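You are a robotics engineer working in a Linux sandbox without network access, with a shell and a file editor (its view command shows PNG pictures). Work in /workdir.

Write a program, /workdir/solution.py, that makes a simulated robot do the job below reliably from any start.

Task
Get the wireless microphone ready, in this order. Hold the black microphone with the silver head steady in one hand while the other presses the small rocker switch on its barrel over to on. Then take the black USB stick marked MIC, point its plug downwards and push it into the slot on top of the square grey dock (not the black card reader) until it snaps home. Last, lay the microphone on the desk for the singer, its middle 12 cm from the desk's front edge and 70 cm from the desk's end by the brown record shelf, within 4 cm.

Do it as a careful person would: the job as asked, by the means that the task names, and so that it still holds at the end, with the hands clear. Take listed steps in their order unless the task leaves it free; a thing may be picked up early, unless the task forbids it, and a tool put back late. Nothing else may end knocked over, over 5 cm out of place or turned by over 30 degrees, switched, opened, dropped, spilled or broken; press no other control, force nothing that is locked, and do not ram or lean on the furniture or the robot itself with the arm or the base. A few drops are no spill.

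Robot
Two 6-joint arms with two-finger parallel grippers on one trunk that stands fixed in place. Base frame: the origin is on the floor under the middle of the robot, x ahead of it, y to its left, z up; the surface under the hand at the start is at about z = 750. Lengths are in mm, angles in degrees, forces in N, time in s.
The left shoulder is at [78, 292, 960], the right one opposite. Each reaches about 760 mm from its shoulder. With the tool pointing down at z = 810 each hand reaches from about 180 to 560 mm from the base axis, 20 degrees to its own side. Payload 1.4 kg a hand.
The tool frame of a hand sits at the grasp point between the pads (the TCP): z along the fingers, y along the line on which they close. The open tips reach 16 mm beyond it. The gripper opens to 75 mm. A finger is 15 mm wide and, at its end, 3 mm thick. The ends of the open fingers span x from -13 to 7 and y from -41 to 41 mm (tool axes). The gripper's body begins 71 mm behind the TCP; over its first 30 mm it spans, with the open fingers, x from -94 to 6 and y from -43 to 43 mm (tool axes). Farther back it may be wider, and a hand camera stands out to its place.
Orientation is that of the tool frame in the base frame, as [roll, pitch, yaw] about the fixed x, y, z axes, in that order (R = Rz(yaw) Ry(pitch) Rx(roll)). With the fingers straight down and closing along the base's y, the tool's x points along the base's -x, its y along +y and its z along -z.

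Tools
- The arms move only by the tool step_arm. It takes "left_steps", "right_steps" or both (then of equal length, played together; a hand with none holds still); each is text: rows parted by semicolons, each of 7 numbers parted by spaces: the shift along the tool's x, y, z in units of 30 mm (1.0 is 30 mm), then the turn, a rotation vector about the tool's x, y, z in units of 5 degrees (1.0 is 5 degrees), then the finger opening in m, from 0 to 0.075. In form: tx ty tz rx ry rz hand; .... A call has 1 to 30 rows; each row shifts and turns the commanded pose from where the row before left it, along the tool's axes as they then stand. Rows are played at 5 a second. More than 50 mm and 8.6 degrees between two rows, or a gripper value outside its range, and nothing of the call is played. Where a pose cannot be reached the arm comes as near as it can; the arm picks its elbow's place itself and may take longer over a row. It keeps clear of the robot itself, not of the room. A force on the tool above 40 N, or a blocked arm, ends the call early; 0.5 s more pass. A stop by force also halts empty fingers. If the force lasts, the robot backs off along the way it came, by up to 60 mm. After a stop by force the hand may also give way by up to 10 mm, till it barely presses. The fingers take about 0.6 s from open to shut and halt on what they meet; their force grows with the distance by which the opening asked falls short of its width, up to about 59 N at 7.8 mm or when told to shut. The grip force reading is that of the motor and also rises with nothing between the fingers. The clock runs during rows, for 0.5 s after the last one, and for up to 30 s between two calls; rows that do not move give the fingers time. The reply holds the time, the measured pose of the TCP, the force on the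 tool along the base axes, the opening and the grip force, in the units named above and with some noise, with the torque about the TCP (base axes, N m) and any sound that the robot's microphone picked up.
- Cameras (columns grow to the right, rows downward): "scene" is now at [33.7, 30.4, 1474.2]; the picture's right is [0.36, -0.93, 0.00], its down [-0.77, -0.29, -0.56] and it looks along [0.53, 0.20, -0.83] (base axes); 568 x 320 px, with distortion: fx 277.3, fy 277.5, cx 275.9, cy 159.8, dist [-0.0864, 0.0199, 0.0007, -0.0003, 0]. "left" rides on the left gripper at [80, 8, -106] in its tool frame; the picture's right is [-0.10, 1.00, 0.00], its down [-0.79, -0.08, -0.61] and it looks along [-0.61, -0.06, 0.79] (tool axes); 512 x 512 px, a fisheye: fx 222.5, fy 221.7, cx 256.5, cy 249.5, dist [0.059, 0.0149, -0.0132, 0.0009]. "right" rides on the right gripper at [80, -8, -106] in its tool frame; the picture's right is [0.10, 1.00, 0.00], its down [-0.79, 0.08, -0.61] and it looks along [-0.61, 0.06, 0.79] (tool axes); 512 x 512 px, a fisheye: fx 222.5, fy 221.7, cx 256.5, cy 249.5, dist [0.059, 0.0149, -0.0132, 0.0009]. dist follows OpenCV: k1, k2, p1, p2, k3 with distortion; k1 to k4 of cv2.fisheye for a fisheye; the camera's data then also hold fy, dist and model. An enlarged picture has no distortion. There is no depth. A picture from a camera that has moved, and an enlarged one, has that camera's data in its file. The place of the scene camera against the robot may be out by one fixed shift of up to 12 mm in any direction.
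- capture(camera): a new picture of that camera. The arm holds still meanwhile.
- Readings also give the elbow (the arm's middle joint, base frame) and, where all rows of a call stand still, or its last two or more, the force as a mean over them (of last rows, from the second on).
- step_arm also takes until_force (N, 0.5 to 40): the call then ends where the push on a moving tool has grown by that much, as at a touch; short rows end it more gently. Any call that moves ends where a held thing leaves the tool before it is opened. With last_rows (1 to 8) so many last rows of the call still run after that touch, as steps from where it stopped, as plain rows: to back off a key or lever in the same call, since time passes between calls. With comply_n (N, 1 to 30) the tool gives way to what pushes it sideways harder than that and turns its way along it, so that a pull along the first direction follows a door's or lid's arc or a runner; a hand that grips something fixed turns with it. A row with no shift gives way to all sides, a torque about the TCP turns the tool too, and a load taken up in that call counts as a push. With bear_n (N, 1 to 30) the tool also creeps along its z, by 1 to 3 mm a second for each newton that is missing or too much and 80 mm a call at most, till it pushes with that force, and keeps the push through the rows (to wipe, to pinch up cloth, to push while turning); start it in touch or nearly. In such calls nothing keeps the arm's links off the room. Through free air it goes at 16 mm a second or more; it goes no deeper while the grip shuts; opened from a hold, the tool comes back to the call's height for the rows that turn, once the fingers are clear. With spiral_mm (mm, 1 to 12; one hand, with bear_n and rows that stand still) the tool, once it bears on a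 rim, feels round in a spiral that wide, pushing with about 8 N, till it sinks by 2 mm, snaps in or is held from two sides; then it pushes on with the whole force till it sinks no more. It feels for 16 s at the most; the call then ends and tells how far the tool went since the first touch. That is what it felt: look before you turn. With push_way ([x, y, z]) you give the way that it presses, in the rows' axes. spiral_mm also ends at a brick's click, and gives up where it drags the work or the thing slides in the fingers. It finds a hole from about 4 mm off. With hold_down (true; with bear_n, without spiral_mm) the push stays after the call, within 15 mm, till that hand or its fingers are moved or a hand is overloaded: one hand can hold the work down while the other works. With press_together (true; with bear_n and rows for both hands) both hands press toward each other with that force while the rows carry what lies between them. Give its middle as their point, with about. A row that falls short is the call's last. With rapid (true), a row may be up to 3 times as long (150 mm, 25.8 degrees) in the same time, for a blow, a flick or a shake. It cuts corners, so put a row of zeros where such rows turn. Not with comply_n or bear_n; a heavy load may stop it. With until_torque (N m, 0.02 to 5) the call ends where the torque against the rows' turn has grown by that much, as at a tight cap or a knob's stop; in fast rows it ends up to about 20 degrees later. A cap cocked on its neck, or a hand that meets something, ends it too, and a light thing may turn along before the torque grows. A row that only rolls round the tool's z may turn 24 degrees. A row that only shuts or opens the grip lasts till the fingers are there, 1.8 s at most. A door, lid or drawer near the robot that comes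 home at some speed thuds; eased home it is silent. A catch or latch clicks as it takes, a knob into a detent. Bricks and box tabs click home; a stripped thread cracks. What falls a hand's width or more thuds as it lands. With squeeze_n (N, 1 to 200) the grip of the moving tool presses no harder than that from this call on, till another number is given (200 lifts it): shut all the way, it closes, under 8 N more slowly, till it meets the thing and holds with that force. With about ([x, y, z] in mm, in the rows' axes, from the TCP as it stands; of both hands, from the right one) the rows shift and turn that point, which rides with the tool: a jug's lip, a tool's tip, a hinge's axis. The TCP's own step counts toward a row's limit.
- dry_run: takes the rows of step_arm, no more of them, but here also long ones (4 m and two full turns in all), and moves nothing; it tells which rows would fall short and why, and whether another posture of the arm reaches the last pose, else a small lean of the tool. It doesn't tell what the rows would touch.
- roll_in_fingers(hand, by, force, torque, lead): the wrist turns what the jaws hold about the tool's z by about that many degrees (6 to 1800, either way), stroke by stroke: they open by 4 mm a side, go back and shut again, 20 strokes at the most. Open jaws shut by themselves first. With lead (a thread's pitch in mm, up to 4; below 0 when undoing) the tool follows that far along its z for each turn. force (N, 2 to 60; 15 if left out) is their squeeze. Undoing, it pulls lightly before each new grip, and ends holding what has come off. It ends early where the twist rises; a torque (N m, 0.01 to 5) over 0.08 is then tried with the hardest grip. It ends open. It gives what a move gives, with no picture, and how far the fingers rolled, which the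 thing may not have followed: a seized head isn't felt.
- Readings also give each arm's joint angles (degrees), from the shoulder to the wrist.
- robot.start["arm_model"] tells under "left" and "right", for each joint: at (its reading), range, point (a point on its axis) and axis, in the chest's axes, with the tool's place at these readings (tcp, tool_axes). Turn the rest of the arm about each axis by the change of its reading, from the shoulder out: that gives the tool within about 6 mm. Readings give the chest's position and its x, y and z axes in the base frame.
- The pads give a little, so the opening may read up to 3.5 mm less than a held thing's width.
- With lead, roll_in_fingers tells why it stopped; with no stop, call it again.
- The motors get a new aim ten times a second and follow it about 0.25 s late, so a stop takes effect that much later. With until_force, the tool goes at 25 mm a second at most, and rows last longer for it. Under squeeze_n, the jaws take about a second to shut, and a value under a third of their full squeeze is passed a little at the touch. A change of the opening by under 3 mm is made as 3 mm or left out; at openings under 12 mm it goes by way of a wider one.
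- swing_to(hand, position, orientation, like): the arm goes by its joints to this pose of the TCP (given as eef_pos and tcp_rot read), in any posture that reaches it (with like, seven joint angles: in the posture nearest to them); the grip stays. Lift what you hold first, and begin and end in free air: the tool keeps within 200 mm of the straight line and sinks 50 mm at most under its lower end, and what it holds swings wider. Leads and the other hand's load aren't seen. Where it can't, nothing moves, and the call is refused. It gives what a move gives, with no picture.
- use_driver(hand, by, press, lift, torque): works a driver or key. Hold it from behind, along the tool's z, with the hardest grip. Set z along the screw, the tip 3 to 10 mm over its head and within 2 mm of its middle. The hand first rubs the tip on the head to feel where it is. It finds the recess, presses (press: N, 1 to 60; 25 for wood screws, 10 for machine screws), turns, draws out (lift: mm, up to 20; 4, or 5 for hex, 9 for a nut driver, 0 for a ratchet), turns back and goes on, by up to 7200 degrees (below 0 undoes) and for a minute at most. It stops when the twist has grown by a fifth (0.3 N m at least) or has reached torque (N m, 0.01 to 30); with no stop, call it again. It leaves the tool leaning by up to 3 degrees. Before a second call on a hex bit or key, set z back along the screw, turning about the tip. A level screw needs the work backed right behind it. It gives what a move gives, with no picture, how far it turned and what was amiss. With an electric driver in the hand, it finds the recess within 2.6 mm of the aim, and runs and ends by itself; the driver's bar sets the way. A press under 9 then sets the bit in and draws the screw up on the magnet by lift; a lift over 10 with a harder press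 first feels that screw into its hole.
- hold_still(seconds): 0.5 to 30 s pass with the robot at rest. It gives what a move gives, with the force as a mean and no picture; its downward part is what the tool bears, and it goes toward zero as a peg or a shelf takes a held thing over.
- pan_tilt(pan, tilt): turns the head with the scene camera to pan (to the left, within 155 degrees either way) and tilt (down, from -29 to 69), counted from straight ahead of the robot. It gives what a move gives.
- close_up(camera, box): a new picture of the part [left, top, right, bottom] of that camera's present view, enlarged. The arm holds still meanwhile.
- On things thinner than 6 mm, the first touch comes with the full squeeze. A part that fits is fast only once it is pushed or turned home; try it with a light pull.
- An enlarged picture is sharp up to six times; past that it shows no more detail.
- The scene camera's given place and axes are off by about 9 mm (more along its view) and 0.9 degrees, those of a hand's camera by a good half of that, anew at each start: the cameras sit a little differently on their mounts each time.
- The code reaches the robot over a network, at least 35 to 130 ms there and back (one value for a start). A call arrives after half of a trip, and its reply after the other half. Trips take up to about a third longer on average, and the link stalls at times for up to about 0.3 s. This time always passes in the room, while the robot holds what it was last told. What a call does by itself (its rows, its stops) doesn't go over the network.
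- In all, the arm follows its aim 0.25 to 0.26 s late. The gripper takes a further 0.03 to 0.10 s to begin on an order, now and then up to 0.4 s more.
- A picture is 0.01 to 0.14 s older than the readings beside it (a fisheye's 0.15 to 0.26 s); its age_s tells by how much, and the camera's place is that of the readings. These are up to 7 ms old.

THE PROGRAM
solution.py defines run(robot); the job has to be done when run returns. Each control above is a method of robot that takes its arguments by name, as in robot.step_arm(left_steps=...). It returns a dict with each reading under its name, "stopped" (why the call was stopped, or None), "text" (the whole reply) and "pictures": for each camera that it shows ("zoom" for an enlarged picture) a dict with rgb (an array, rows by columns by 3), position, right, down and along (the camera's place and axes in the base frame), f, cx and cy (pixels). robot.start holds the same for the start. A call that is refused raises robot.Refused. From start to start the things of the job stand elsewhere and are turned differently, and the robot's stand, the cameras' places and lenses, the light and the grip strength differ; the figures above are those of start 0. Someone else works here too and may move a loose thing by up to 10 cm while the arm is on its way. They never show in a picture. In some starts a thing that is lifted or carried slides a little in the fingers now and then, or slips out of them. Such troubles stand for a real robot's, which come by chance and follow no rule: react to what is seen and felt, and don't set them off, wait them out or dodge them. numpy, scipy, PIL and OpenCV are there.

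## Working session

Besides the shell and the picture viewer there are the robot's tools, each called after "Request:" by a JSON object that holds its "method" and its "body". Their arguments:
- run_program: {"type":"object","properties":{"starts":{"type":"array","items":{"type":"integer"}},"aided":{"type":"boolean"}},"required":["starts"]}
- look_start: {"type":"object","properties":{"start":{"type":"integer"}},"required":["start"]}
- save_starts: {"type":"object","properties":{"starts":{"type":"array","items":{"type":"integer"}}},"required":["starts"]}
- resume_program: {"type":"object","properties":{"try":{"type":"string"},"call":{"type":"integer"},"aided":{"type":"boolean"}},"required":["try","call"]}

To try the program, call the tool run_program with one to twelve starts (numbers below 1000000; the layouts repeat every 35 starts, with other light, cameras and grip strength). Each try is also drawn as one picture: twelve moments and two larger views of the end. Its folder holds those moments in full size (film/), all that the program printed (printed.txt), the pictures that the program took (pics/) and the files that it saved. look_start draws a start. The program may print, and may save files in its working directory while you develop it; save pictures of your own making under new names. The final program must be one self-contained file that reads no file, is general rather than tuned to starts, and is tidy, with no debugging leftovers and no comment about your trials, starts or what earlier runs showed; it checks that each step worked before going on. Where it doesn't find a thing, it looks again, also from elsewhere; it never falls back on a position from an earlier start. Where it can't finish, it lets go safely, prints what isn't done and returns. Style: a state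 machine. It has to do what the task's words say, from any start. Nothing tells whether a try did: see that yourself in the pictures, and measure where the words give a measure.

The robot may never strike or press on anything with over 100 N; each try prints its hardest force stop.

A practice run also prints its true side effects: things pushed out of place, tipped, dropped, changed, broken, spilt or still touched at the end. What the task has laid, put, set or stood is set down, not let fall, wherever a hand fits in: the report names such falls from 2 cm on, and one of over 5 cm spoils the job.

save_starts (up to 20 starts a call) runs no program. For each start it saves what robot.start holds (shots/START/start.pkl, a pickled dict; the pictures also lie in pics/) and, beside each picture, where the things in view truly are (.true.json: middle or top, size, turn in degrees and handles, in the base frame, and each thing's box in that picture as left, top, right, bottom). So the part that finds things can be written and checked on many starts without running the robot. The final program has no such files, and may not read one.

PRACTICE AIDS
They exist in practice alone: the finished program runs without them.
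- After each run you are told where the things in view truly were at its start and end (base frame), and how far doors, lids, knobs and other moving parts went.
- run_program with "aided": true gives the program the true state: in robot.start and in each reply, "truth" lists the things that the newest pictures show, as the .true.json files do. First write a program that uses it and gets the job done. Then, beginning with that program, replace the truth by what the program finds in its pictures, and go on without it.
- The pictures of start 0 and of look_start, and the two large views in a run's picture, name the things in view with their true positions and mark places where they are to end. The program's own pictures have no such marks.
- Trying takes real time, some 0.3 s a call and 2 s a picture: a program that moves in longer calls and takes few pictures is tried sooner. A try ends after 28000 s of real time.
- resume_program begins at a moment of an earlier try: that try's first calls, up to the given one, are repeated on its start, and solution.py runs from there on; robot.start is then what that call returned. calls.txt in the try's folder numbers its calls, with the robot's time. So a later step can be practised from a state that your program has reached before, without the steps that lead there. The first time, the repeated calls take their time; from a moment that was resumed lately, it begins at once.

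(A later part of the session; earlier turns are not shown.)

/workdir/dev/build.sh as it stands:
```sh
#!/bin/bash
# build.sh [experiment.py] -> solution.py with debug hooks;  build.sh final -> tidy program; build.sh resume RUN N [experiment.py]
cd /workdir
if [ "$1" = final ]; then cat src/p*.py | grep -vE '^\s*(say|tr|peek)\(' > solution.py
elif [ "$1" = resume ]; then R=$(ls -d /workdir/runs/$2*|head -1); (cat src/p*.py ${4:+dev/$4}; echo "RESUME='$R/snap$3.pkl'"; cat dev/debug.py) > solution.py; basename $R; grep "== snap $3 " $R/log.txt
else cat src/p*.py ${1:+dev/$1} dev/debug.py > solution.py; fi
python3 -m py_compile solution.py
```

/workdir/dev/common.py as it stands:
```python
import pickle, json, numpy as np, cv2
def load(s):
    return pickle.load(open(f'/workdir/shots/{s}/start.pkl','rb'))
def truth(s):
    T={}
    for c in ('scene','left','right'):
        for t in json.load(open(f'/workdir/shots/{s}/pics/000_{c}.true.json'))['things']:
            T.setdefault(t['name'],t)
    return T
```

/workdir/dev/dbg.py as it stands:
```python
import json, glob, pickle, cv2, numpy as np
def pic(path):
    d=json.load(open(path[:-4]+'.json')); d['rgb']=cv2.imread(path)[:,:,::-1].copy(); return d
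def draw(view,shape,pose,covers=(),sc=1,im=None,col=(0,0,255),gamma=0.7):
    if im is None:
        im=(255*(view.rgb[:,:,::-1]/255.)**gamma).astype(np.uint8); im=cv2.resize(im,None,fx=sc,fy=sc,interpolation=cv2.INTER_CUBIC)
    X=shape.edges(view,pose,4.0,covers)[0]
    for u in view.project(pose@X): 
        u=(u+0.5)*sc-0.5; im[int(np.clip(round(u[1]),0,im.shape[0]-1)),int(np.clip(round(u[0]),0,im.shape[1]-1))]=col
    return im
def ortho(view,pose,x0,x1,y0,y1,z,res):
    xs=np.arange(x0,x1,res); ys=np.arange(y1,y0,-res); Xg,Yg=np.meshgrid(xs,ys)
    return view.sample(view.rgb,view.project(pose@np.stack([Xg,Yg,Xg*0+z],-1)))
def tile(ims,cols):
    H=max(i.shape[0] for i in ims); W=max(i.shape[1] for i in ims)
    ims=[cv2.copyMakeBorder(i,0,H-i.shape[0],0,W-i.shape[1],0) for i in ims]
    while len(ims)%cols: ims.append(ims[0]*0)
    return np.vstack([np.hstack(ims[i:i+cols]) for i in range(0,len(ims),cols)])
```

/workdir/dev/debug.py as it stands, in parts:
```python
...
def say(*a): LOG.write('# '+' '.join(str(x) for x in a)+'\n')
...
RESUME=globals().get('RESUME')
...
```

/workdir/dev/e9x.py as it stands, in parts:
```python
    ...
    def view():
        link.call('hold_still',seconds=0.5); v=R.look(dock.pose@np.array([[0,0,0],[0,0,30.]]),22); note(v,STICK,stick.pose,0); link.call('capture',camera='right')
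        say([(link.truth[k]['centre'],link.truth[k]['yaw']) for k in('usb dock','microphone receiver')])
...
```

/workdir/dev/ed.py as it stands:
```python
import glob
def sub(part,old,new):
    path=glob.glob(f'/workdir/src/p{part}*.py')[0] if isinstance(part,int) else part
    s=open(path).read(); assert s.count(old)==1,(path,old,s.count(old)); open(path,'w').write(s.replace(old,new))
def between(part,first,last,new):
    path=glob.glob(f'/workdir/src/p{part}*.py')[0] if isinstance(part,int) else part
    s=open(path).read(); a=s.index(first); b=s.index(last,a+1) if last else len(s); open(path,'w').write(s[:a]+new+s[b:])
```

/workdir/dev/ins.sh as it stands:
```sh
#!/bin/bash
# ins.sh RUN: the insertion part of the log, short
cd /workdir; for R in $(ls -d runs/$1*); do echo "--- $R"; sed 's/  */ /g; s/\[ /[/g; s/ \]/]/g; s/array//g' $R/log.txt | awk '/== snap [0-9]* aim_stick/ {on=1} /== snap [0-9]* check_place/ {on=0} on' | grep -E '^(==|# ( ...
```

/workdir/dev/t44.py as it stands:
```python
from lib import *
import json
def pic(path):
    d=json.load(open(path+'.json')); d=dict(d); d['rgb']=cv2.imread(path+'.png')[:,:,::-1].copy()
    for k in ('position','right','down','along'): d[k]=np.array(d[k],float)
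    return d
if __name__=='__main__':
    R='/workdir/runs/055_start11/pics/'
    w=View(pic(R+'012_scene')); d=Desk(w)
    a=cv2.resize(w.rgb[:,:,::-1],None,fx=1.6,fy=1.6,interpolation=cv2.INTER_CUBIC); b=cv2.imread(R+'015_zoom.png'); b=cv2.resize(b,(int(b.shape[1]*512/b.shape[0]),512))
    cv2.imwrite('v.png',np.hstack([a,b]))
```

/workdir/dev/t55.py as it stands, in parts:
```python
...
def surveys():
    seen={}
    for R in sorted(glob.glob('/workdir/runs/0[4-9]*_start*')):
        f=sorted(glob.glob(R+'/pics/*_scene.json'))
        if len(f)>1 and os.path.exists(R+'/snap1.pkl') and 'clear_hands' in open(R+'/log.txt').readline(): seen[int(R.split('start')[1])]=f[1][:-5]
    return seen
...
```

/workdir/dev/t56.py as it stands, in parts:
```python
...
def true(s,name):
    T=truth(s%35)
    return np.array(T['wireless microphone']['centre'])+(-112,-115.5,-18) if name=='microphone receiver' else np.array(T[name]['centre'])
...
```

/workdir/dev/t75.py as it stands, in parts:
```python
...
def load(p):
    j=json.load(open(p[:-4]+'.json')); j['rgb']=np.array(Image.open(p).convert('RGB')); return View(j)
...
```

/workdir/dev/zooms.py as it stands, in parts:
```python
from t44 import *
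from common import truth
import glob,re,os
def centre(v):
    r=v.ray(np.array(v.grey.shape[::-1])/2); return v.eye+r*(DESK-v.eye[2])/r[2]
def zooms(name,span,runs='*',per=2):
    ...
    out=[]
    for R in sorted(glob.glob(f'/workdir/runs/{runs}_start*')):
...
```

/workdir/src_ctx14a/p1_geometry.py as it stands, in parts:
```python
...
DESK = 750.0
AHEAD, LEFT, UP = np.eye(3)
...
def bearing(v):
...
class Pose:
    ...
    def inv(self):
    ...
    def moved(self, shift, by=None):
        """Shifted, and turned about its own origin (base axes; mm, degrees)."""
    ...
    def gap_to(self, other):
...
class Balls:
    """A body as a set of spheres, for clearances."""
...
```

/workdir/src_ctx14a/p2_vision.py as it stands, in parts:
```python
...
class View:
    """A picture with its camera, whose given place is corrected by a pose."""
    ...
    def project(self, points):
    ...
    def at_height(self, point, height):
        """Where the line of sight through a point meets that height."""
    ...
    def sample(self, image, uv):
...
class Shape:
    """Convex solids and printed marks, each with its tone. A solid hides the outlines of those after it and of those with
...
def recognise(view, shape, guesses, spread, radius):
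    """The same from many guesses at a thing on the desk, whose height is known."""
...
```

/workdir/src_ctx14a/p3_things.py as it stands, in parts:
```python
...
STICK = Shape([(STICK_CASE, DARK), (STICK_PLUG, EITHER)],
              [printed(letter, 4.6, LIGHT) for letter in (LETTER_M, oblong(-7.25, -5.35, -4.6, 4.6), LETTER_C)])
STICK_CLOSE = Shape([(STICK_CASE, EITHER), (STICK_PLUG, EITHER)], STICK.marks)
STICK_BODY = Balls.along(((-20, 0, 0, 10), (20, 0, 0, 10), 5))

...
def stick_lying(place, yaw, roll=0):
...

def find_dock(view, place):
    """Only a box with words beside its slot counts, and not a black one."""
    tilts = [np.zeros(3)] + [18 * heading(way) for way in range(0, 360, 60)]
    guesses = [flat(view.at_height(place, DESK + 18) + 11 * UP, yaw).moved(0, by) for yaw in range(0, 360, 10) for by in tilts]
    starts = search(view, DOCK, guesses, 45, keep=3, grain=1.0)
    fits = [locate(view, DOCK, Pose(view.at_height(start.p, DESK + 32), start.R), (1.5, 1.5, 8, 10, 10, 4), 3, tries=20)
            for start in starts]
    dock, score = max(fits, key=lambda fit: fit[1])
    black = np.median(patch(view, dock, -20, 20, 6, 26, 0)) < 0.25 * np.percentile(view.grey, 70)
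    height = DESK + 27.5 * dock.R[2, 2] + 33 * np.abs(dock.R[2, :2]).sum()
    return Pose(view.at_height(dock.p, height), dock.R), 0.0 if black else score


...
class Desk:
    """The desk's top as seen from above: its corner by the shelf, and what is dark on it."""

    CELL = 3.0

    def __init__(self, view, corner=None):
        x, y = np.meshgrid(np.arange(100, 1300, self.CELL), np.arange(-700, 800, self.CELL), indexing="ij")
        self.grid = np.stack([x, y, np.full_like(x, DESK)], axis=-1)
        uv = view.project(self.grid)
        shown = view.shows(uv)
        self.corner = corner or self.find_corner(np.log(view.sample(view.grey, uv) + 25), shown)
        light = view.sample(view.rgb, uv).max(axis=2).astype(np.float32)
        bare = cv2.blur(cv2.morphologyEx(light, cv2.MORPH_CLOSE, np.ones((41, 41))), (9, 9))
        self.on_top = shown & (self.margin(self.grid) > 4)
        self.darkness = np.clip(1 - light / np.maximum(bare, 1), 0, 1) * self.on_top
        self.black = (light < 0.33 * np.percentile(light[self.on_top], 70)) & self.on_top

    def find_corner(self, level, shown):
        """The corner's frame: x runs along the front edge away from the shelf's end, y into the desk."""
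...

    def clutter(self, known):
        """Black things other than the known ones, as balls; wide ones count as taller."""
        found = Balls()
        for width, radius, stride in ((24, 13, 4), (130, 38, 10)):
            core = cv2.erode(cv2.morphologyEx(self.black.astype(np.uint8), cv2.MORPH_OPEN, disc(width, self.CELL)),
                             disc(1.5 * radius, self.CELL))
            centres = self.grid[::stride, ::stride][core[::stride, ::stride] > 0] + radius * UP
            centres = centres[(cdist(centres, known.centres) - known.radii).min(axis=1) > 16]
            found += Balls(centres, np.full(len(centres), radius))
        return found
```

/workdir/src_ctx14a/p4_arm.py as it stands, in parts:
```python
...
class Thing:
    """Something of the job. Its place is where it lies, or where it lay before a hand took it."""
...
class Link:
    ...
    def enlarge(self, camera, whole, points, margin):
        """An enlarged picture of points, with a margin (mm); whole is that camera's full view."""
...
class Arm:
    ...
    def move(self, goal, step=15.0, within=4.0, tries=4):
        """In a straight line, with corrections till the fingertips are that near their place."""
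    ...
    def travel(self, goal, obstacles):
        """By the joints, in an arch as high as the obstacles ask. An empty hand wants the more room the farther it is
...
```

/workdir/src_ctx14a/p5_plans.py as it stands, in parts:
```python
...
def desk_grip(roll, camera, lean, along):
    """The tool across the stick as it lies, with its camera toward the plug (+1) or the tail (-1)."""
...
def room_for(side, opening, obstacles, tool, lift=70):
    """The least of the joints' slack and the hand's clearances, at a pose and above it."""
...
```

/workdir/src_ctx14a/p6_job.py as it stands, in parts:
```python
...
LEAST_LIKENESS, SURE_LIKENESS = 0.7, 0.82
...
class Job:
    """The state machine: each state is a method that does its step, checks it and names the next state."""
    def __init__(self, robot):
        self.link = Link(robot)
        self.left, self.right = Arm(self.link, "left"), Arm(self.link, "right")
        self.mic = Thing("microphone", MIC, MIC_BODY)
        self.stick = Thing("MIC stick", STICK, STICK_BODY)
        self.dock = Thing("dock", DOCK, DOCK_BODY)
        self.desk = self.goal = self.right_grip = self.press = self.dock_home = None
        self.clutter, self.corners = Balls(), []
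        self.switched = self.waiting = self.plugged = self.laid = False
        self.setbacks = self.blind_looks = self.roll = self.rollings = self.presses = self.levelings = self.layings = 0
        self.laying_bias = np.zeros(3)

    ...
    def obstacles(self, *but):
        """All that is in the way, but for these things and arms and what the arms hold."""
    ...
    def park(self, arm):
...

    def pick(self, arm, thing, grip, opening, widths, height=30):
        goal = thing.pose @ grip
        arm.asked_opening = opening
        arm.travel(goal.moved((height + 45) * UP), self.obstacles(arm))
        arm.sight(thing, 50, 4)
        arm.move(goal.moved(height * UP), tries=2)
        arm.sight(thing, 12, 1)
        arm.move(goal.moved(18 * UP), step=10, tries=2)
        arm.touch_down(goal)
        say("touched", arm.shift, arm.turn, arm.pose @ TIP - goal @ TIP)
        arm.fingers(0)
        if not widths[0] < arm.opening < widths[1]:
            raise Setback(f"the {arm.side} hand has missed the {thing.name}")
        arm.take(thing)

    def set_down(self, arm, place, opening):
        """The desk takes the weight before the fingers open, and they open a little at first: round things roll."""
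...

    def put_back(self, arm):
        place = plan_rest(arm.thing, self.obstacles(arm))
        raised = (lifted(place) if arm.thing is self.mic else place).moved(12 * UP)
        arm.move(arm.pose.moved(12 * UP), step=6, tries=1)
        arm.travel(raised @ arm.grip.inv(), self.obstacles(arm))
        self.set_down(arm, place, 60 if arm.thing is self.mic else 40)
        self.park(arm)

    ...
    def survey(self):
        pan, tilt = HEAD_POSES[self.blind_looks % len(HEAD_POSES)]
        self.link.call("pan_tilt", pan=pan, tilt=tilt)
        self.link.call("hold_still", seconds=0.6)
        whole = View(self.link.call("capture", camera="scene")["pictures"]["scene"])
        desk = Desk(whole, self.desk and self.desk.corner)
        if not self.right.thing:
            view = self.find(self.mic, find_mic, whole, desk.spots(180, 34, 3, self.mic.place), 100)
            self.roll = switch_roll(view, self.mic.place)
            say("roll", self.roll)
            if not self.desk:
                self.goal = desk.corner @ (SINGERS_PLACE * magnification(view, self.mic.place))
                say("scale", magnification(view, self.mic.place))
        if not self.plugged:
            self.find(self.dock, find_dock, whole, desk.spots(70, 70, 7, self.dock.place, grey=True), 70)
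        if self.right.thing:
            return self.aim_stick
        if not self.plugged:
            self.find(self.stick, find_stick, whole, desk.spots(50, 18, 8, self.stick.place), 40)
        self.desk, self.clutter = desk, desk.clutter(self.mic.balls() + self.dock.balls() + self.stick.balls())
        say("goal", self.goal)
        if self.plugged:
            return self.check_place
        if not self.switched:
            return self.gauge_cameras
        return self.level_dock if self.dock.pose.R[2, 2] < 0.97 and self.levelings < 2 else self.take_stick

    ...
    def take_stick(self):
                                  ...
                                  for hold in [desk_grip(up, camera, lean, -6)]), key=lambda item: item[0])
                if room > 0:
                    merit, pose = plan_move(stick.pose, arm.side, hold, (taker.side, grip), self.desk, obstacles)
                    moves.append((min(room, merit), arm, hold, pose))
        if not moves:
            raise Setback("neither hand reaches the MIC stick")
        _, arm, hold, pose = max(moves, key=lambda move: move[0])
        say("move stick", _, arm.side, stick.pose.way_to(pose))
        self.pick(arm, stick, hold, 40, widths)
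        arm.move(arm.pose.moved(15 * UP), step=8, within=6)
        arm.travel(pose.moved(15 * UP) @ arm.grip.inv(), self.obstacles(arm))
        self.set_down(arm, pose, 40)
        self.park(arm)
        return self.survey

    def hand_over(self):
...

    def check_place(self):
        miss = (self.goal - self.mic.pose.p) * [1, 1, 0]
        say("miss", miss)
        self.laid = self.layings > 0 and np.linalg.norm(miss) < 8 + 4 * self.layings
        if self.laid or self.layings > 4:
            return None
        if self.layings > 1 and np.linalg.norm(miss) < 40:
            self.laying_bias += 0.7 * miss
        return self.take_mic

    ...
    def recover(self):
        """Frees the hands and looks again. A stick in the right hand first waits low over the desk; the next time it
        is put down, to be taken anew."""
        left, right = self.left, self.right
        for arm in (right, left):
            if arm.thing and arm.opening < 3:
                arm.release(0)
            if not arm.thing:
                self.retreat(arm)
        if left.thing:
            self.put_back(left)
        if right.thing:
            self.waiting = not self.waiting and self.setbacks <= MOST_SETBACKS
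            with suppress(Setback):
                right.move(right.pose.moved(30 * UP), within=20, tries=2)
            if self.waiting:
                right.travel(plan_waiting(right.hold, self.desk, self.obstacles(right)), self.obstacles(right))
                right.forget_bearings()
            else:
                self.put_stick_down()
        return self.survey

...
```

View /workdir/runs/085_start142/film.png

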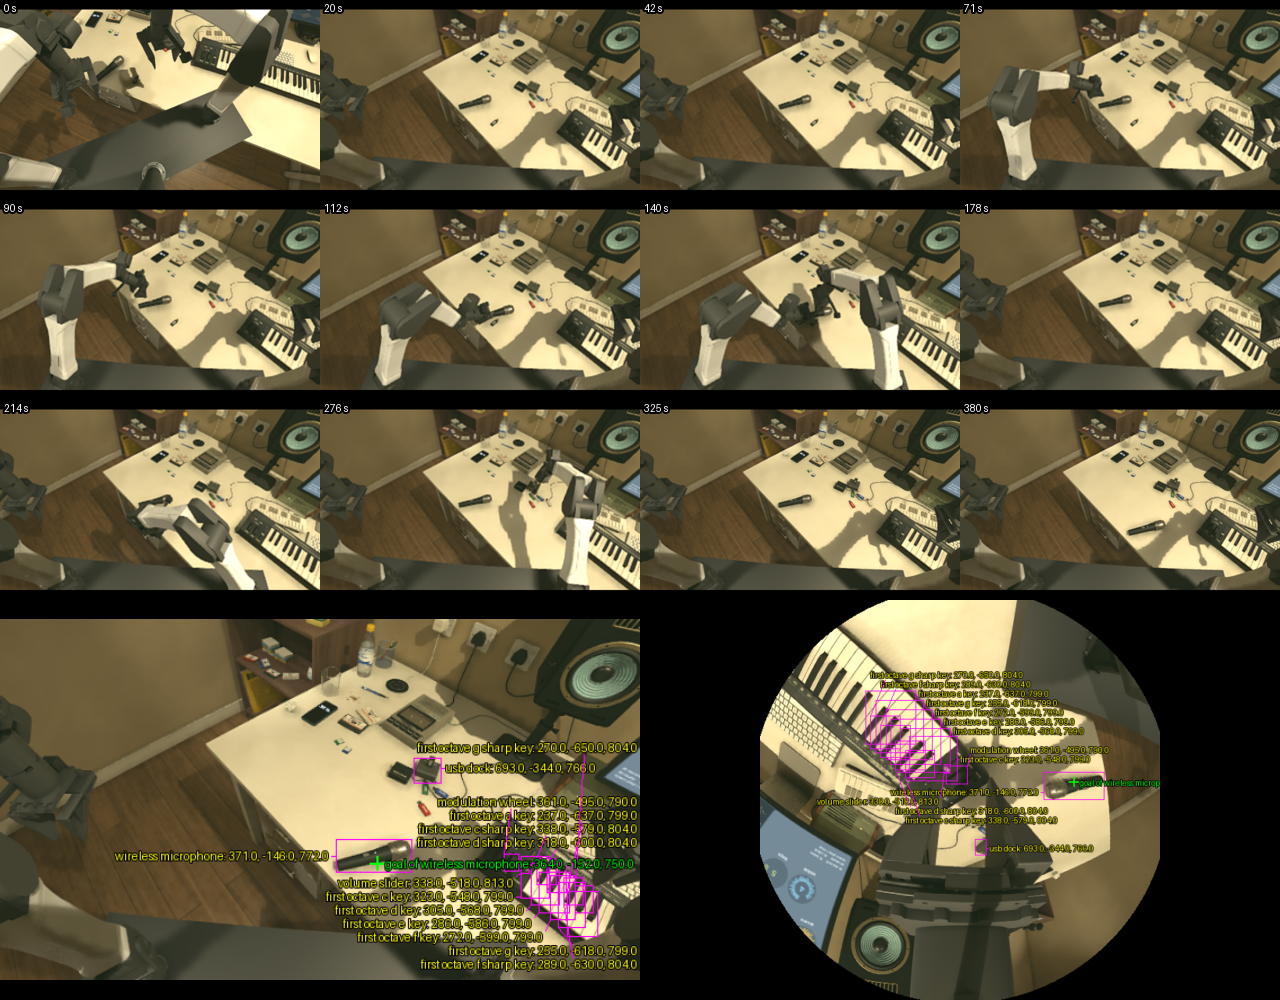

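```bash
cd /workdir; sed -n '/aim_stick/,/straighten/p' runs/085_start142/log.txt | sed 's/  */ /g' | cut -c1-150 | head -48; cd dev; cat > t95.py <<'E'
from zooms import *
from dbg import tile
import sys
R=sorted(glob.glob('/workdir/runs/'+sys.argv[1]+'*'))[0]
out=[]
for j in sorted(glob.glob(R+'/pics/*_zoom.json')):
    d=json.load(open(j))
    if d['position'][2]<1400: continue
    p=pic(j[:-5]); v=View(p); c=centre(v)
    if c[0]>640: out.append(p['rgb'][:,:,::-1].copy())
w=[cv2.imread(f)[60:200,300:548] for f in sorted(glob.glob(R+'/pics/*_scene.png'))[1:]]
cv2.imwrite('v.png',tile([out[0],out[-1]]+[cv2.resize(x,(568,319),interpolation=cv2.INTER_CUBIC) for x in (w[0],w[-1])],2))
E
python3 t95.py 085_start142
```

```text
== snap 16 aim_stick call 141 t 250.0
# travel right 0 5 [23, 43]
142 254.8 r n19 [327.2, -259.0, 841.0] [-176.3, 0.8, -171.2] F[3.4, 1.6, -0.3] o18.1/51.2 
 fit 23 stick 0.97 [ 2.8 0.7 -4.2] [-0.1 -0.1 0.1]
# travel right 0 1 [39, 52]
145 262.4 r n27 [663.1, -334.1, 883.1] [-175.0, 51.3, 154.2] F[-5.6, 0.1, 0.4] o18.1/51.4 
 fit 24 dock 0.95 [ 0.7 7.5 -3.5] [ 3.5 1.4 -1.7]
148 266.9 r n6 [665.8, -332.2, 850.2] [-178.9, 48.7, 149.3] F[-9.0, -0.4, -0.4] o18.1/50.8 
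149 268.0 r n3 [666.0, -333.1, 851.3] [-178.5, 48.8, 149.8] F[-5.9, 0.0, 0.5] o18.1/50.7 
 fit 25 dock 0.94 [-1.4 0.1 0.5] [-0.3 -0.6 0.1]
 fit 26 stick 0.97 [ 0.4 -0.3 -0.3] [ 0.2 0.9 -0. ]
== snap 17 enter_slot call 153 t 271.1
# corners [-1 -1 0] drift (array([0., 0., 0.]), array([0., 0., 0.]))
154 273.6 r n6 [668.3, -342.9, 838.3] [163.3, 35.3, 136.4] F[-8.3, -0.8, 0.7] o18.1/51.0 
 fit 27 stick 0.97 [-0.2 0.1 -0.2] [-0.4 -0.5 -0.1]
 fit 28 dock 0.94 [ 0.1 0.2 -0.9] [-0.3 0.2 0.2]
# seen [4.1 2.5 9. ]
159 278.8 r n6 [670.2, -342.6, 831.0] [163.5, 35.0, 136.9] F[-3.1, 1.4, 2.4] o18.1/51.6 
# plug [5.3 1.2 1.8] [ 13.6 -14.3 0.2] [ 5.1 -4. -1.8]
 fit 29 dock 0.50 [ 6.3 -2.3 4.5] [-0.1 0.3 0. ]
 fit 30 dock 0.95 [13.4 -5.3 -0.9] [-0.4 -0.4 6.4]
# seen [ 4.8 15.1 2.3]
== snap 18 withdraw_plug call 161 t 279.9
162 283.5 r n6 [671.6, -344.6, 838.2] [163.6, 34.9, 136.8] F[-7.1, 0.7, -0.9] o18.1/50.9 
 fit 31 dock 0.93 [ 0. -0.3 0.6] [ 0.1 0. -0.1]
# seen [ 3.6 13.3 9. ]
== snap 19 enter_slot call 164 t 284.6
# corners [-1 -1 0] drift (array([13.5, -5.6, -0.4]), array([-0.3, -0.4, 6.3]))
165 286.9 r n5 [682.5, -348.2, 837.7] [164.0, 35.2, 143.3] F[-7.9, 1.3, -0.1] o18.1/50.9 
 fit 32 stick 0.97 [ 0.1 -0.1 0.1] [-0.1 -0.1 -0. ]
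 fit 33 dock 0.94 [-0.3 0.5 -0.1] [-0.2 -0. -0.1]
# seen [4.2 2.2 8.9]
170 292.2 r n6 [684.5, -349.1, 830.1] [163.5, 35.8, 143.0] F[5.2, 0.0, 2.8] o18.1/51.2 
# plug [ 4.7 -0.7 1.4] [ 13.1 -14.4 0.1] [ 5.4 -4.7 -1.8]
 fit 34 dock 0.92 [ 0.9 0.3 -0.2] [ 0.1 -0.1 -0.1]
# seen [4.1 0.1 1.5]
173 295.7 r n5 [683.7, -353.7, 827.8] [164.0, 35.1, 143.3] F[-1.9, 0.5, 1.3] o18.1/51.7 
# plug [-0.6 -0.6 -0.8] [ 13.9 -14. 0. ] [ 5.4 -4.7 -1.8]
 fit 35 dock 0.91 [-0.1 -1.1 -0.1] [ 0.4 0.4 -0.2]
# seen [ 0.2 -0.2 -0.9]
== snap 20 straighten call 175 t 296.8
```

View /workdir/dev/v.png

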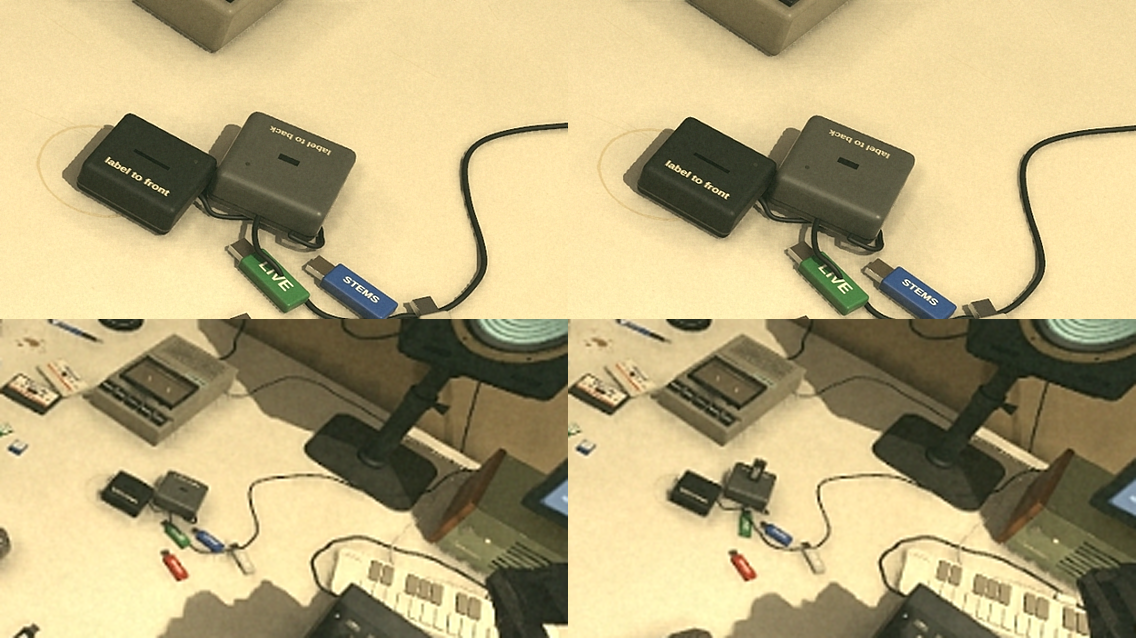

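```bash
cd /workdir/dev; for s in 141 143 147 148; do ./ins.sh 085_start$s | sed 's/drift (([^)]*), ([^)]*))//g' | cut -c1-2600; done; grep -B6 '!! enter_slot' ../runs/085_start148/log.txt | cut -c1-160
```

```text
--- runs/085_start141
 aim_stick@175  enter_slot@186 corners [1 -1 0]  [-4.9 5.5 8.] [-2.9 3.1 6.4] [-2.8 3.3 2.4] [-1.7 0.8 1.9] [-0. 0.2 0.1]  straighten@203 [-0.2 -0.6 -9.5] upright [-0.1 -0.4 -9.5]  push_home@209 [-0.1 -0.9 -9.6] SNAP  restore_dock@216 dock off by [2.8 -0.1 -0.1] [-0.1 0.1 0.3]  leave_stick@216  survey@220 
--- runs/085_start143
 aim_stick@174  enter_slot@187 corners [1 1 0]  [-2.9 0.3 6.6] [-2.7 -1.8 6.5] [-3.3 -2.3 0.5] [-3.3 -1.8 0.6] [-1.4 0.1 0.2] [-0.4 0.5 -2.9]  straighten@207 [-0.4 1.6 -10.3] upright [-0.2 1.4 -10.3]  push_home@213 [-0.7 1.4 -10.7] SNAP  restore_dock@220 dock off by [-1.4 -1. 1.4] [-1.1 0.4 -0.7]  leave_stick@220  survey@224 
--- runs/085_start147
 aim_stick@139  enter_slot@150 corners [-1 -1 0]  [7.4 -0.5 2.8] [5.8 1.8 4.] [6.6 3.8 1.2] [6.3 3.6 1.7] [6. 2.9 1.5] [4.6 1.5 1.1] [1.6 -0.5 -0.7] [0.5 -0.5 -1.3]  straighten@177 [-0.1 -0.6 -0.4] upright [-0.2 -0.6 -0.4]  withdraw_plug@183 [-1.2 -0.3 13.8]  enter_slot@187 corners [-1 -1 0]  [4.8 2.1 8.6] [4.2 2.4 1.6] [3.3 1.1 1.4] [0.7 -0.6 -1.]  straighten@201 [0.6 -1.3 -0.] upright [0.6 -1.4 -0.1]  withdraw_plug@207 [0.3 -0.6 14.5]  aim_stick@211  enter_slot@222 corners [-1 1 0]  [4.3 -5.1 7.6] [6.3 -2.4 6.9] [4.9 -3.3 1.2] [4.3 -3. 1.1] [4.5 -3.4 0.9] [-0. -0.6 -1.9]  straighten@242 [-0.3 -0.7 -10.4] upright [-0.3 -0.6 -10.4]  push_home@248 [-0.5 -0.6 -10.6] SNAP  restore_dock@254 dock off by [0.9 1.1 8.3] [-0.5 0.9 1.1]  leave_stick@254  survey@258 
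--- runs/085_start148
 aim_stick@260  enter_slot@276 corners [-1 -1 0]  [3.1 2.7 7.9] [5.6 -0.2 0.9] [0.6 -0.6 0.8] [0.9 -0.3 -0.4] [0.5 -0.2 -0.1] !! enter_slot: the right arm cannot reach that far  recover@293  survey@296 find dock [629.5 -111.6 780.4] 0.97 (([629. , -111.9, 780.]), 175, -1)  aim_stick@300  enter_slot@317 corners [-1 1 0]  [6.7 -3.9 7.3] [7.9 -2.7 2.5] [5.6 -4.3 1.4] [-0.5 -3.1 1.2] [-5.3 -1.6 1.7]  withdraw_plug@334 [-5.5 4.3 4.5]  aim_stick@340  enter_slot@356 corners [-1 -1 0]  [9.8 7.2 2.6] [12. 6.7 2.3] [5.1 2.7 1.6] [1.2 0.1 -0.4] [1. -0.1 -0.] [0.6 0.3 -1.5]  straighten@377 [-1.2 -0.2 -11.] upright [-1.7 -0.1 -10.9]  push_home@383 SNAP  restore_dock@386 dock off by [-6.3 1.3 -0.8] [-0.1 -7.7 3.6]  leave_stick@386  survey@390 
   fit 59 dock 0.91 [ 0.3  2.3 -0.2] [-0.4  0.8  0.2]
# seen [ 0.9 -0.3 -0.4]
291 500.2 r n5  [611.7, -104.7, 825.4] [-160.2, 33.3, -169.0] F[-7.5, -4.6, 2.6] o8.0/55.2 
# plug [-0.8 -1.6 -0.4] [ 14.8 -14.5   0. ] [15.3  4.   0.1]
   fit 60 dock 0.88 [ 1.5  1.4 -0.1] [0.4 1.7 0.1]
# seen [ 0.5 -0.2 -0.1]
!! enter_slot: the right arm cannot reach that far
```

```bash
cd /workdir/dev; ls -d ../runs/*_start2 ../runs/*_start37 ../runs/*start107 2>/dev/null | tr '\n' ' '; cat > t96.py <<'E'
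from zooms import *
from dbg import tile
import sys
out=[]
for name in sys.argv[1:]:
    R=sorted(glob.glob('/workdir/runs/'+name))[0]
    js=sorted(glob.glob(R+'/pics/*_scene.json'))
    for j in (js[1],js[-1]):
        v=View(pic(j[:-5])); x,y=np.meshgrid(np.arange(760,480,-0.8),np.arange(-190,-470,-0.8),indexing='ij')
        g=np.stack([x,y,np.full_like(x,757.)],-1); im=v.sample(v.rgb,v.project(g))[:,:,::-1].copy(); cv2.putText(im,name+j[-15:-11],(2,14),0,0.5,(0,0,255),1); out.append(im)
cv2.imwrite('v.png',tile(out,4))
E
python3 t96.py 055_start2 058_start2 071_start37 085_start142
```

```text
../runs/005_start2 ../runs/055_start2 ../runs/056_start2 ../runs/057_start2 ../runs/058_start2 ../runs/071_start37 Traceback (most recent call last):
  File "/workdir/dev/t96.py", line 8, in <module>
    for j in (js[1],js[-1]):
              ~~^^^
IndexError: list index out of range
```

View /workdir/dev/v.png

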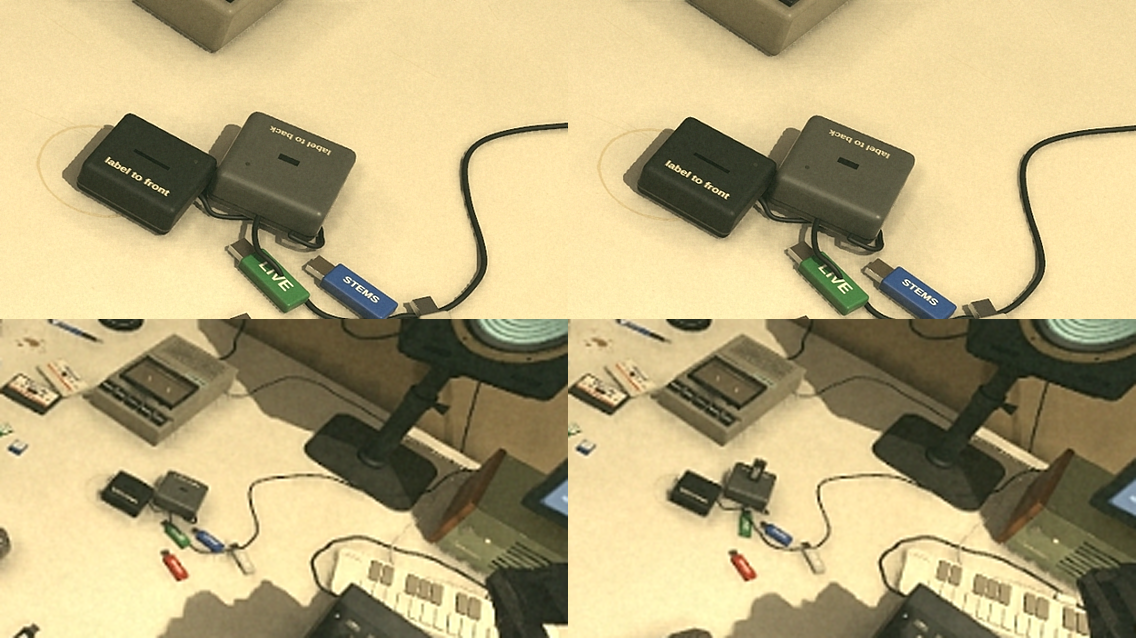

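```bash
cd /workdir/dev; for r in 056 057 058; do ls ../runs/${r}_start2/pics | grep -c scene.png; done; python3 t96.py 055_start2 071_start37 085_start142
```

```text
0
0
0
```

View /workdir/dev/v.png

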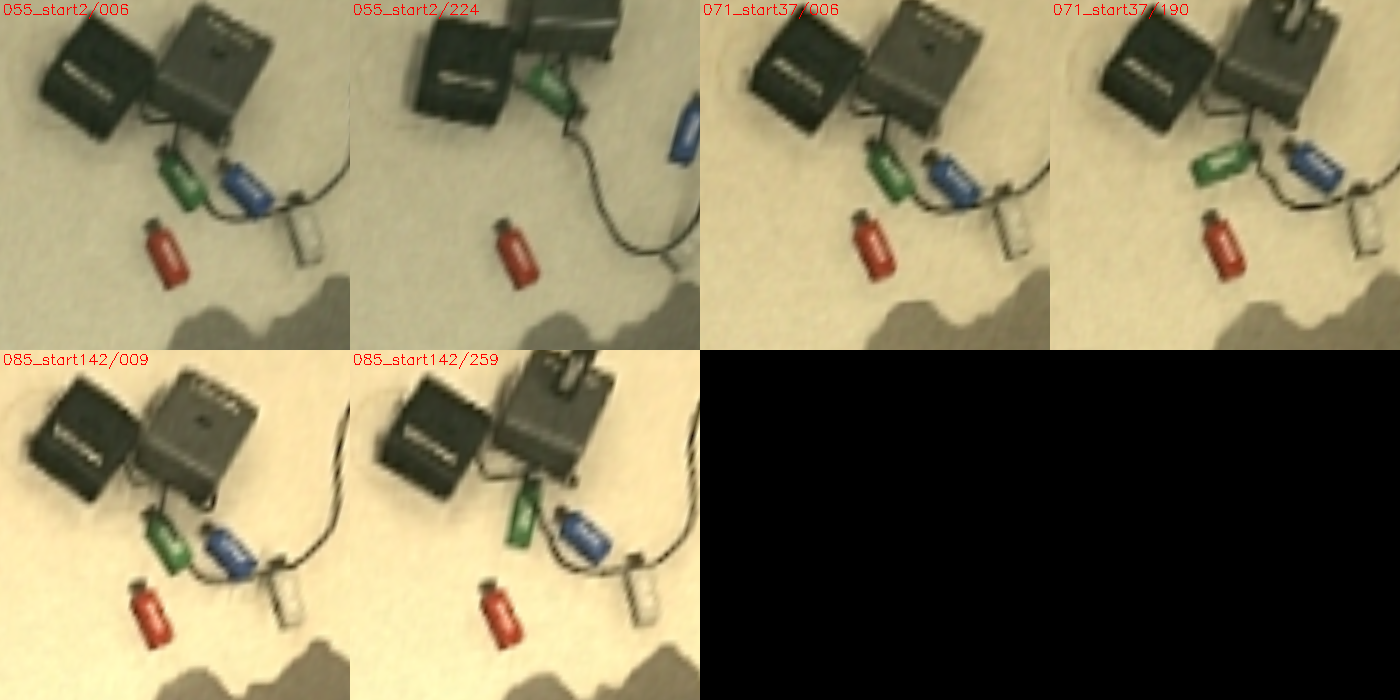

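```bash
cd /workdir/dev; export OMP_NUM_THREADS=1 OPENBLAS_NUM_THREADS=1; python3 - <<'E'
import json,glob
from common import truth
for f in glob.glob('/workdir/shots/3/pics/*true.json')+glob.glob('/workdir/shots/3/*true.json'):
    d=json.load(open(f)); d=d if isinstance(d,list) else d.get('things',d)
    print([(t['size'],t['centre']) for t in d if 'usb stick' in t['name'] or 'receiver' in t['name']])
import numpy as np
print([(s,int(np.linalg.norm((np.array(truth(s)['usb dock']['centre'])-truth(s)['wireless microphone']['centre']-[63,-360,0])[:2]))) for s in range(35) if 'usb dock' in truth(s)])
E
cat > t97.py <<'E'
from zooms import *
from dbg import tile
import sys
out=[]
for R in sorted(glob.glob('/workdir/runs/08[25]_*'))[::2]+['/workdir/runs/071_start37']:
    js=sorted(glob.glob(R+'/pics/*_scene.json')); v=View(pic(js[-1][:-5])); T=truth(int(R.split('start')[1])%35); m=np.array(T['wireless microphone']['centre'])
    x,y=np.meshgrid(m[0]+np.arange(260,-100,-3.),m[1]+np.arange(-120,-520,-3.),indexing='ij')
    g=np.stack([x,y,np.full_like(x,757.)],-1); rgb=v.sample(v.rgb,v.project(g))
    tint=np.log(rgb+np.float32(10)); tint-=tint.mean(2,keepdims=True); tint-=np.median(tint,axis=(0,1))
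    c=np.linalg.norm(tint,axis=2)
    im=np.vstack([rgb[:,:,::-1],cv2.applyColorMap(np.clip(c*255,0,255).astype(np.uint8),cv2.COLORMAP_JET)]); out.append(cv2.resize(im,None,fx=1.8,fy=1.8))
cv2.imwrite('v.png',tile(out,6))
E
python3 t97.py
```

```text
[([19.0, 9.0, 54.0], [410.0, -14.0, 754.0]), ([19.0, 9.0, 54.0], [545.0, -240.0, 754.0])]
[([19.0, 9.0, 54.0], [410.0, -14.0, 754.0]), ([19.0, 9.0, 54.0], [545.0, -240.0, 754.0])]
[([19.0, 9.0, 54.0], [410.0, -14.0, 754.0]), ([19.0, 9.0, 54.0], [545.0, -240.0, 754.0])]
[(0, 161), (1, 173), (2, 88), (3, 137), (4, 176), (5, 185), (6, 163), (7, 179), (8, 173), (9, 187), (10, 144), (11, 210), (12, 180), (13, 155), (14, 173), (15, 157), (16, 169), (17, 151), (18, 174), (19, 176), (20, 135), (21, 158), (22, 189), (23, 196), (24, 178), (25, 141), (26, 173), (27, 154), (28, 180), (29, 167), (30, 166), (31, 118), (32, 144), (33, 139), (34, 176)]
```

View /workdir/dev/v.png

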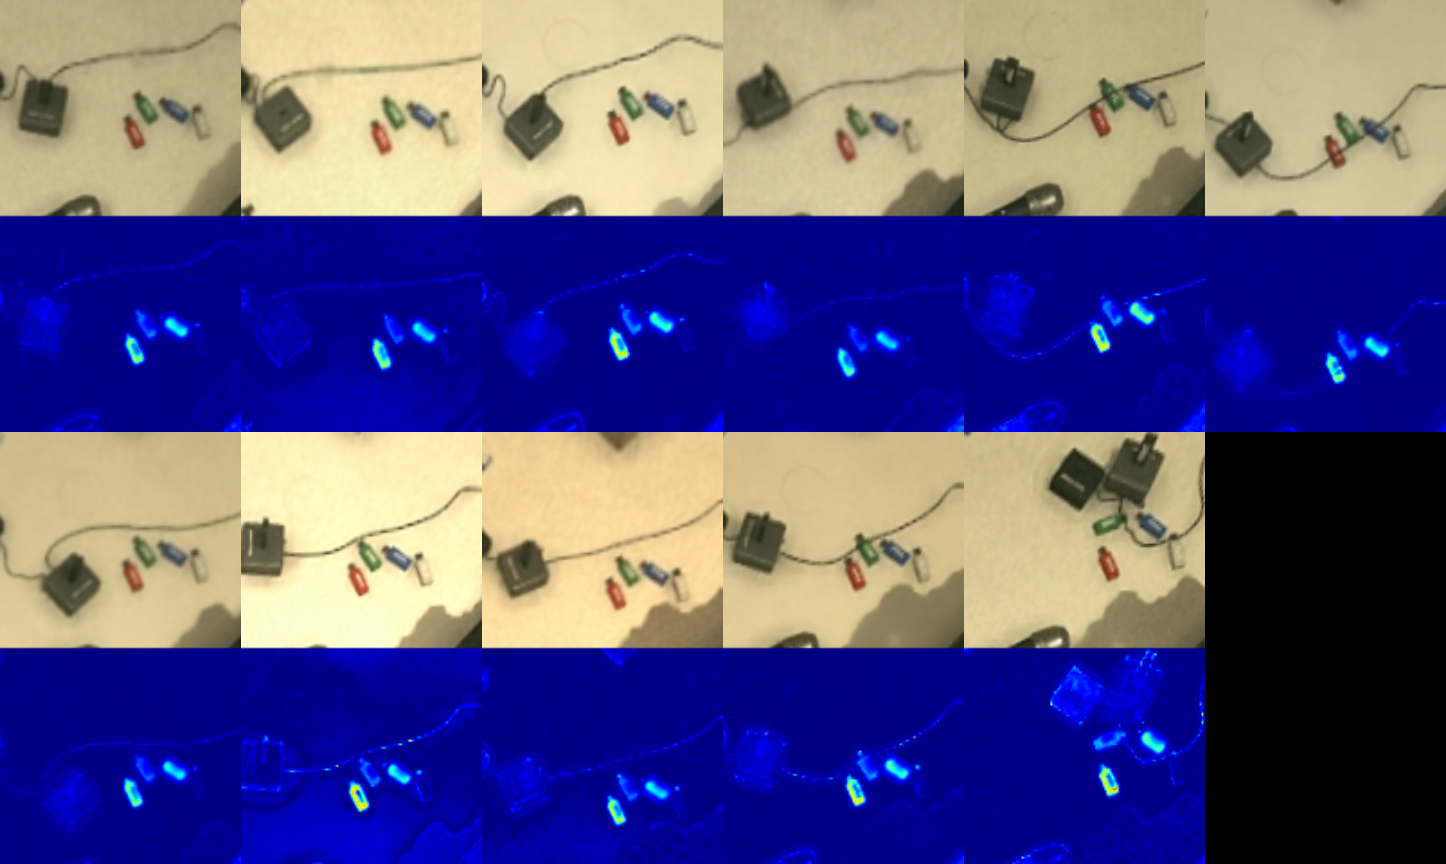

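```bash
cd /workdir/dev && cat > /tmp/ed1.py <<'E'
from ed import *
sub(3,'''STICK_BODY = Balls''','''COLOURED_STICK = Shape(STICK.solids)
STICK_BODY = Balls''')
sub(3,'''def find_dock(view, place):''','''def find_coloured_stick(view, place):
    guesses = [stick_lying(view.at_height(place, DESK + 7), yaw) for yaw in range(0, 360, 10)]
    stick, fit = recognise(view, COLOURED_STICK, guesses, (20, 20, 15, 1, 1, 5), 12)
    return stick_lying(view.at_height(stick.p, DESK + 4.5), bearing(stick.R[:, 0])), fit


def find_dock(view, place):''')
sub(3,'''        light = view.sample(view.rgb, uv).max(axis=2).astype(np.float32)
''','''        rgb = view.sample(view.rgb, uv).astype(np.float32)
        light, tint = rgb.max(axis=2), np.log(rgb + 10) - np.log(rgb + 10).mean(axis=2, keepdims=True)
''')
sub(3,'''70)) & self.on_top
''','''70)) & self.on_top
        self.tint = cv2.blur(tint - np.median(tint[self.on_top], axis=0), (5, 5))
''')
sub(3,'''    def clutter(self, known):''','''    def coloured(self, point):
        """For red, green and blue: the place near a point that has the most of it."""
        near = self.on_top & (np.linalg.norm(self.grid - point, axis=-1) < 230)
        return self.grid[near][self.tint[near].argmax(axis=0)]

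    def clutter(self, known):''')
sub(3,'''and what is dark on it."""''','''and what is dark or coloured on it."""''')
sub(6,'''        self.clutter, self.corners = Balls(), []''','''        self.clutter, self.corners, self.homes, self.strays = Balls(), [], {}, []''')
sub(6,'''self.presses = self.levelings = self.layings = 0''','''self.presses = 0
        self.levelings = self.tidyings = self.layings = 0''')
sub(6,'''    def pick(self, arm''','''    def find_strays(self, whole, desk):
        """Notes where the coloured sticks around the dock lie, as its cord can drag them. Gives those that have moved,
        each with its home."""
        strays = []
        for colour, place in zip(("red", "green", "blue"), desk.coloured(self.dock.place.p)):
            pose, score = find_coloured_stick(View(self.link.enlarge("scene", whole, place[None], 40)), place)
            say("coloured", colour, place, round(score, 2), pose.p, round(bearing(pose.R[:, 0])))
            if score > LEAST_LIKENESS and not self.plugged:
                self.homes[colour] = pose
            elif score > LEAST_LIKENESS and colour in self.homes:
                shift, by = pose.gap_to(self.homes[colour])
                if 45 < shift < 90 or 27 < by < 153 and shift < 90:
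                    strays.append((Thing(colour + " stick", COLOURED_STICK, STICK_BODY, pose), self.homes[colour]))
        return strays

    def pick(self, arm''')
sub(6,'''        self.desk, self.clutter = desk,''','''        due = self.tidyings < 3 and not self.layings if self.plugged else not self.desk
        self.strays = self.find_strays(whole, desk) if due else []
        self.desk, self.clutter = desk,''')
sub(6,'''            return self.check_place
''','''            return self.lay_back if self.strays else self.check_place
''')
sub(6,'''        self.pick(arm, stick, hold, 40, widths)
        arm.move(arm.pose.moved(15 * UP), step=8, within=6)
        arm.travel(pose.moved(15 * UP) @ arm.grip.inv(), self.obstacles(arm))
        self.set_down(arm, pose, 40)
        self.park(arm)
        return self.survey
''','''        self.carry(arm, stick, hold, 40, widths, pose)
        return self.survey
''')
sub(6,'''    def put_back(self, arm):''','''    def carry(self, arm, stick, grip, opening, widths, place):
        self.pick(arm, stick, grip, opening, widths)
        arm.move(arm.pose.moved(15 * UP), step=8, within=6)
        arm.travel(place.moved(15 * UP) @ arm.grip.inv(), self.obstacles(arm))
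        self.set_down(arm, place, opening)
        self.park(arm)

    def put_back(self, arm):''')
sub(6,'''    def check_place(self):''','''    def lay_back(self):
        """Puts a stick that the dock's cord has dragged where it lay."""
        (stick, home), obstacles = self.strays.pop(), self.obstacles(self.right)
        self.tidyings += 1
        grips = [(min(room_for("right", 32, obstacles, pose @ grip) for pose in (stick.place, home)), grip)
                 for camera in (-1, 1) for lean in range(0, 51, 10) for grip in [desk_grip(0, camera, lean, -12)]]
        room, grip = max(grips, key=lambda item: item[0])
        say("lay back", stick.name, [round(room) for room, _ in grips])
        if room > 0:
            self.carry(self.right, stick, grip, 32, (14, 25), home)
        else:
            print(f"NOT done: lay the {stick.name} back")
        return self.survey if room > 0 else self.check_place

    def check_place(self):''')
sub(6,'''        if left.thing:
            self.put_back(left)
        if right.thing:
''','''        for arm in (left, right) if self.plugged else (left,):
            if arm.thing:
                self.put_back(arm)
        if right.thing:
''')
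E
PYTHONPATH=. python3 /tmp/ed1.py; grep '== snap' ../runs/085_start142/log.txt | tr '\n' ';' | sed 's/== snap //g; s/ t [0-9.]*//g'; cat > e91.py <<'E'
Job.tidyings=0; Job.homes={}
_s=Job.survey
def survey(self):
    if not self.homes:
        import json,glob
        R=RESUME.rsplit('/',1)[0]+'/pics/'
        def pic(path):
            d=json.load(open(path+'.json')); d['rgb']=cv2.imread(path+'.png')[:,:,::-1].copy()
            for k in ('position','right','down','along'): d[k]=np.array(d[k],float)
            return d
        w=View(pic(R+'009_scene')); z=View(pic(R+'011_zoom'))
        for colour,place in zip(("red","green","blue"),Desk(w).coloured(self.dock.place.p)):
            pose,score=find_coloured_stick(z,place); say('home',colour,score,pose.p,bearing(pose.R[:,0]))
            if score>0.6: self.homes[colour]=pose
    return _s(self)
Job.survey=survey
Job.check_place=lambda self:None
E
ls ../runs/085_start142/pics | sed -n 7,16p | tr '\n' ' '
```

```text
0 clear_hands call 0;1 survey call 4;2 gauge_cameras call 10;3 take_mic call 18;4 recover call 33;5 survey call 37;6 gauge_cameras call 43;7 take_mic call 43;8 offer_mic call 55;9 press_switch call 63;10 return_mic call 85;11 survey call 98;12 take_stick call 104;13 recover call 118;14 survey call 122;15 take_stick call 128;16 aim_stick call 141;17 enter_slot call 153;18 withdraw_plug call 161;19 enter_slot call 164;20 straighten call 175;21 push_home call 181;22 restore_dock call 184;23 leave_stick call 184;24 survey call 188;25 check_place call 192;26 take_mic call 192;27 lay_mic call 207;28 survey call 217;29 check_place call 221;009_scene.json 009_scene.png 010_zoom.json 010_zoom.png 011_zoom.json 011_zoom.png 012_zoom.json 012_zoom.png 017_zoom.json 017_zoom.png 
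```

```bash
cd /workdir; dev/build.sh resume 085_start142 24 e91.py
```

```text
085_start142
== snap 24 survey call 188 t 322.9
```

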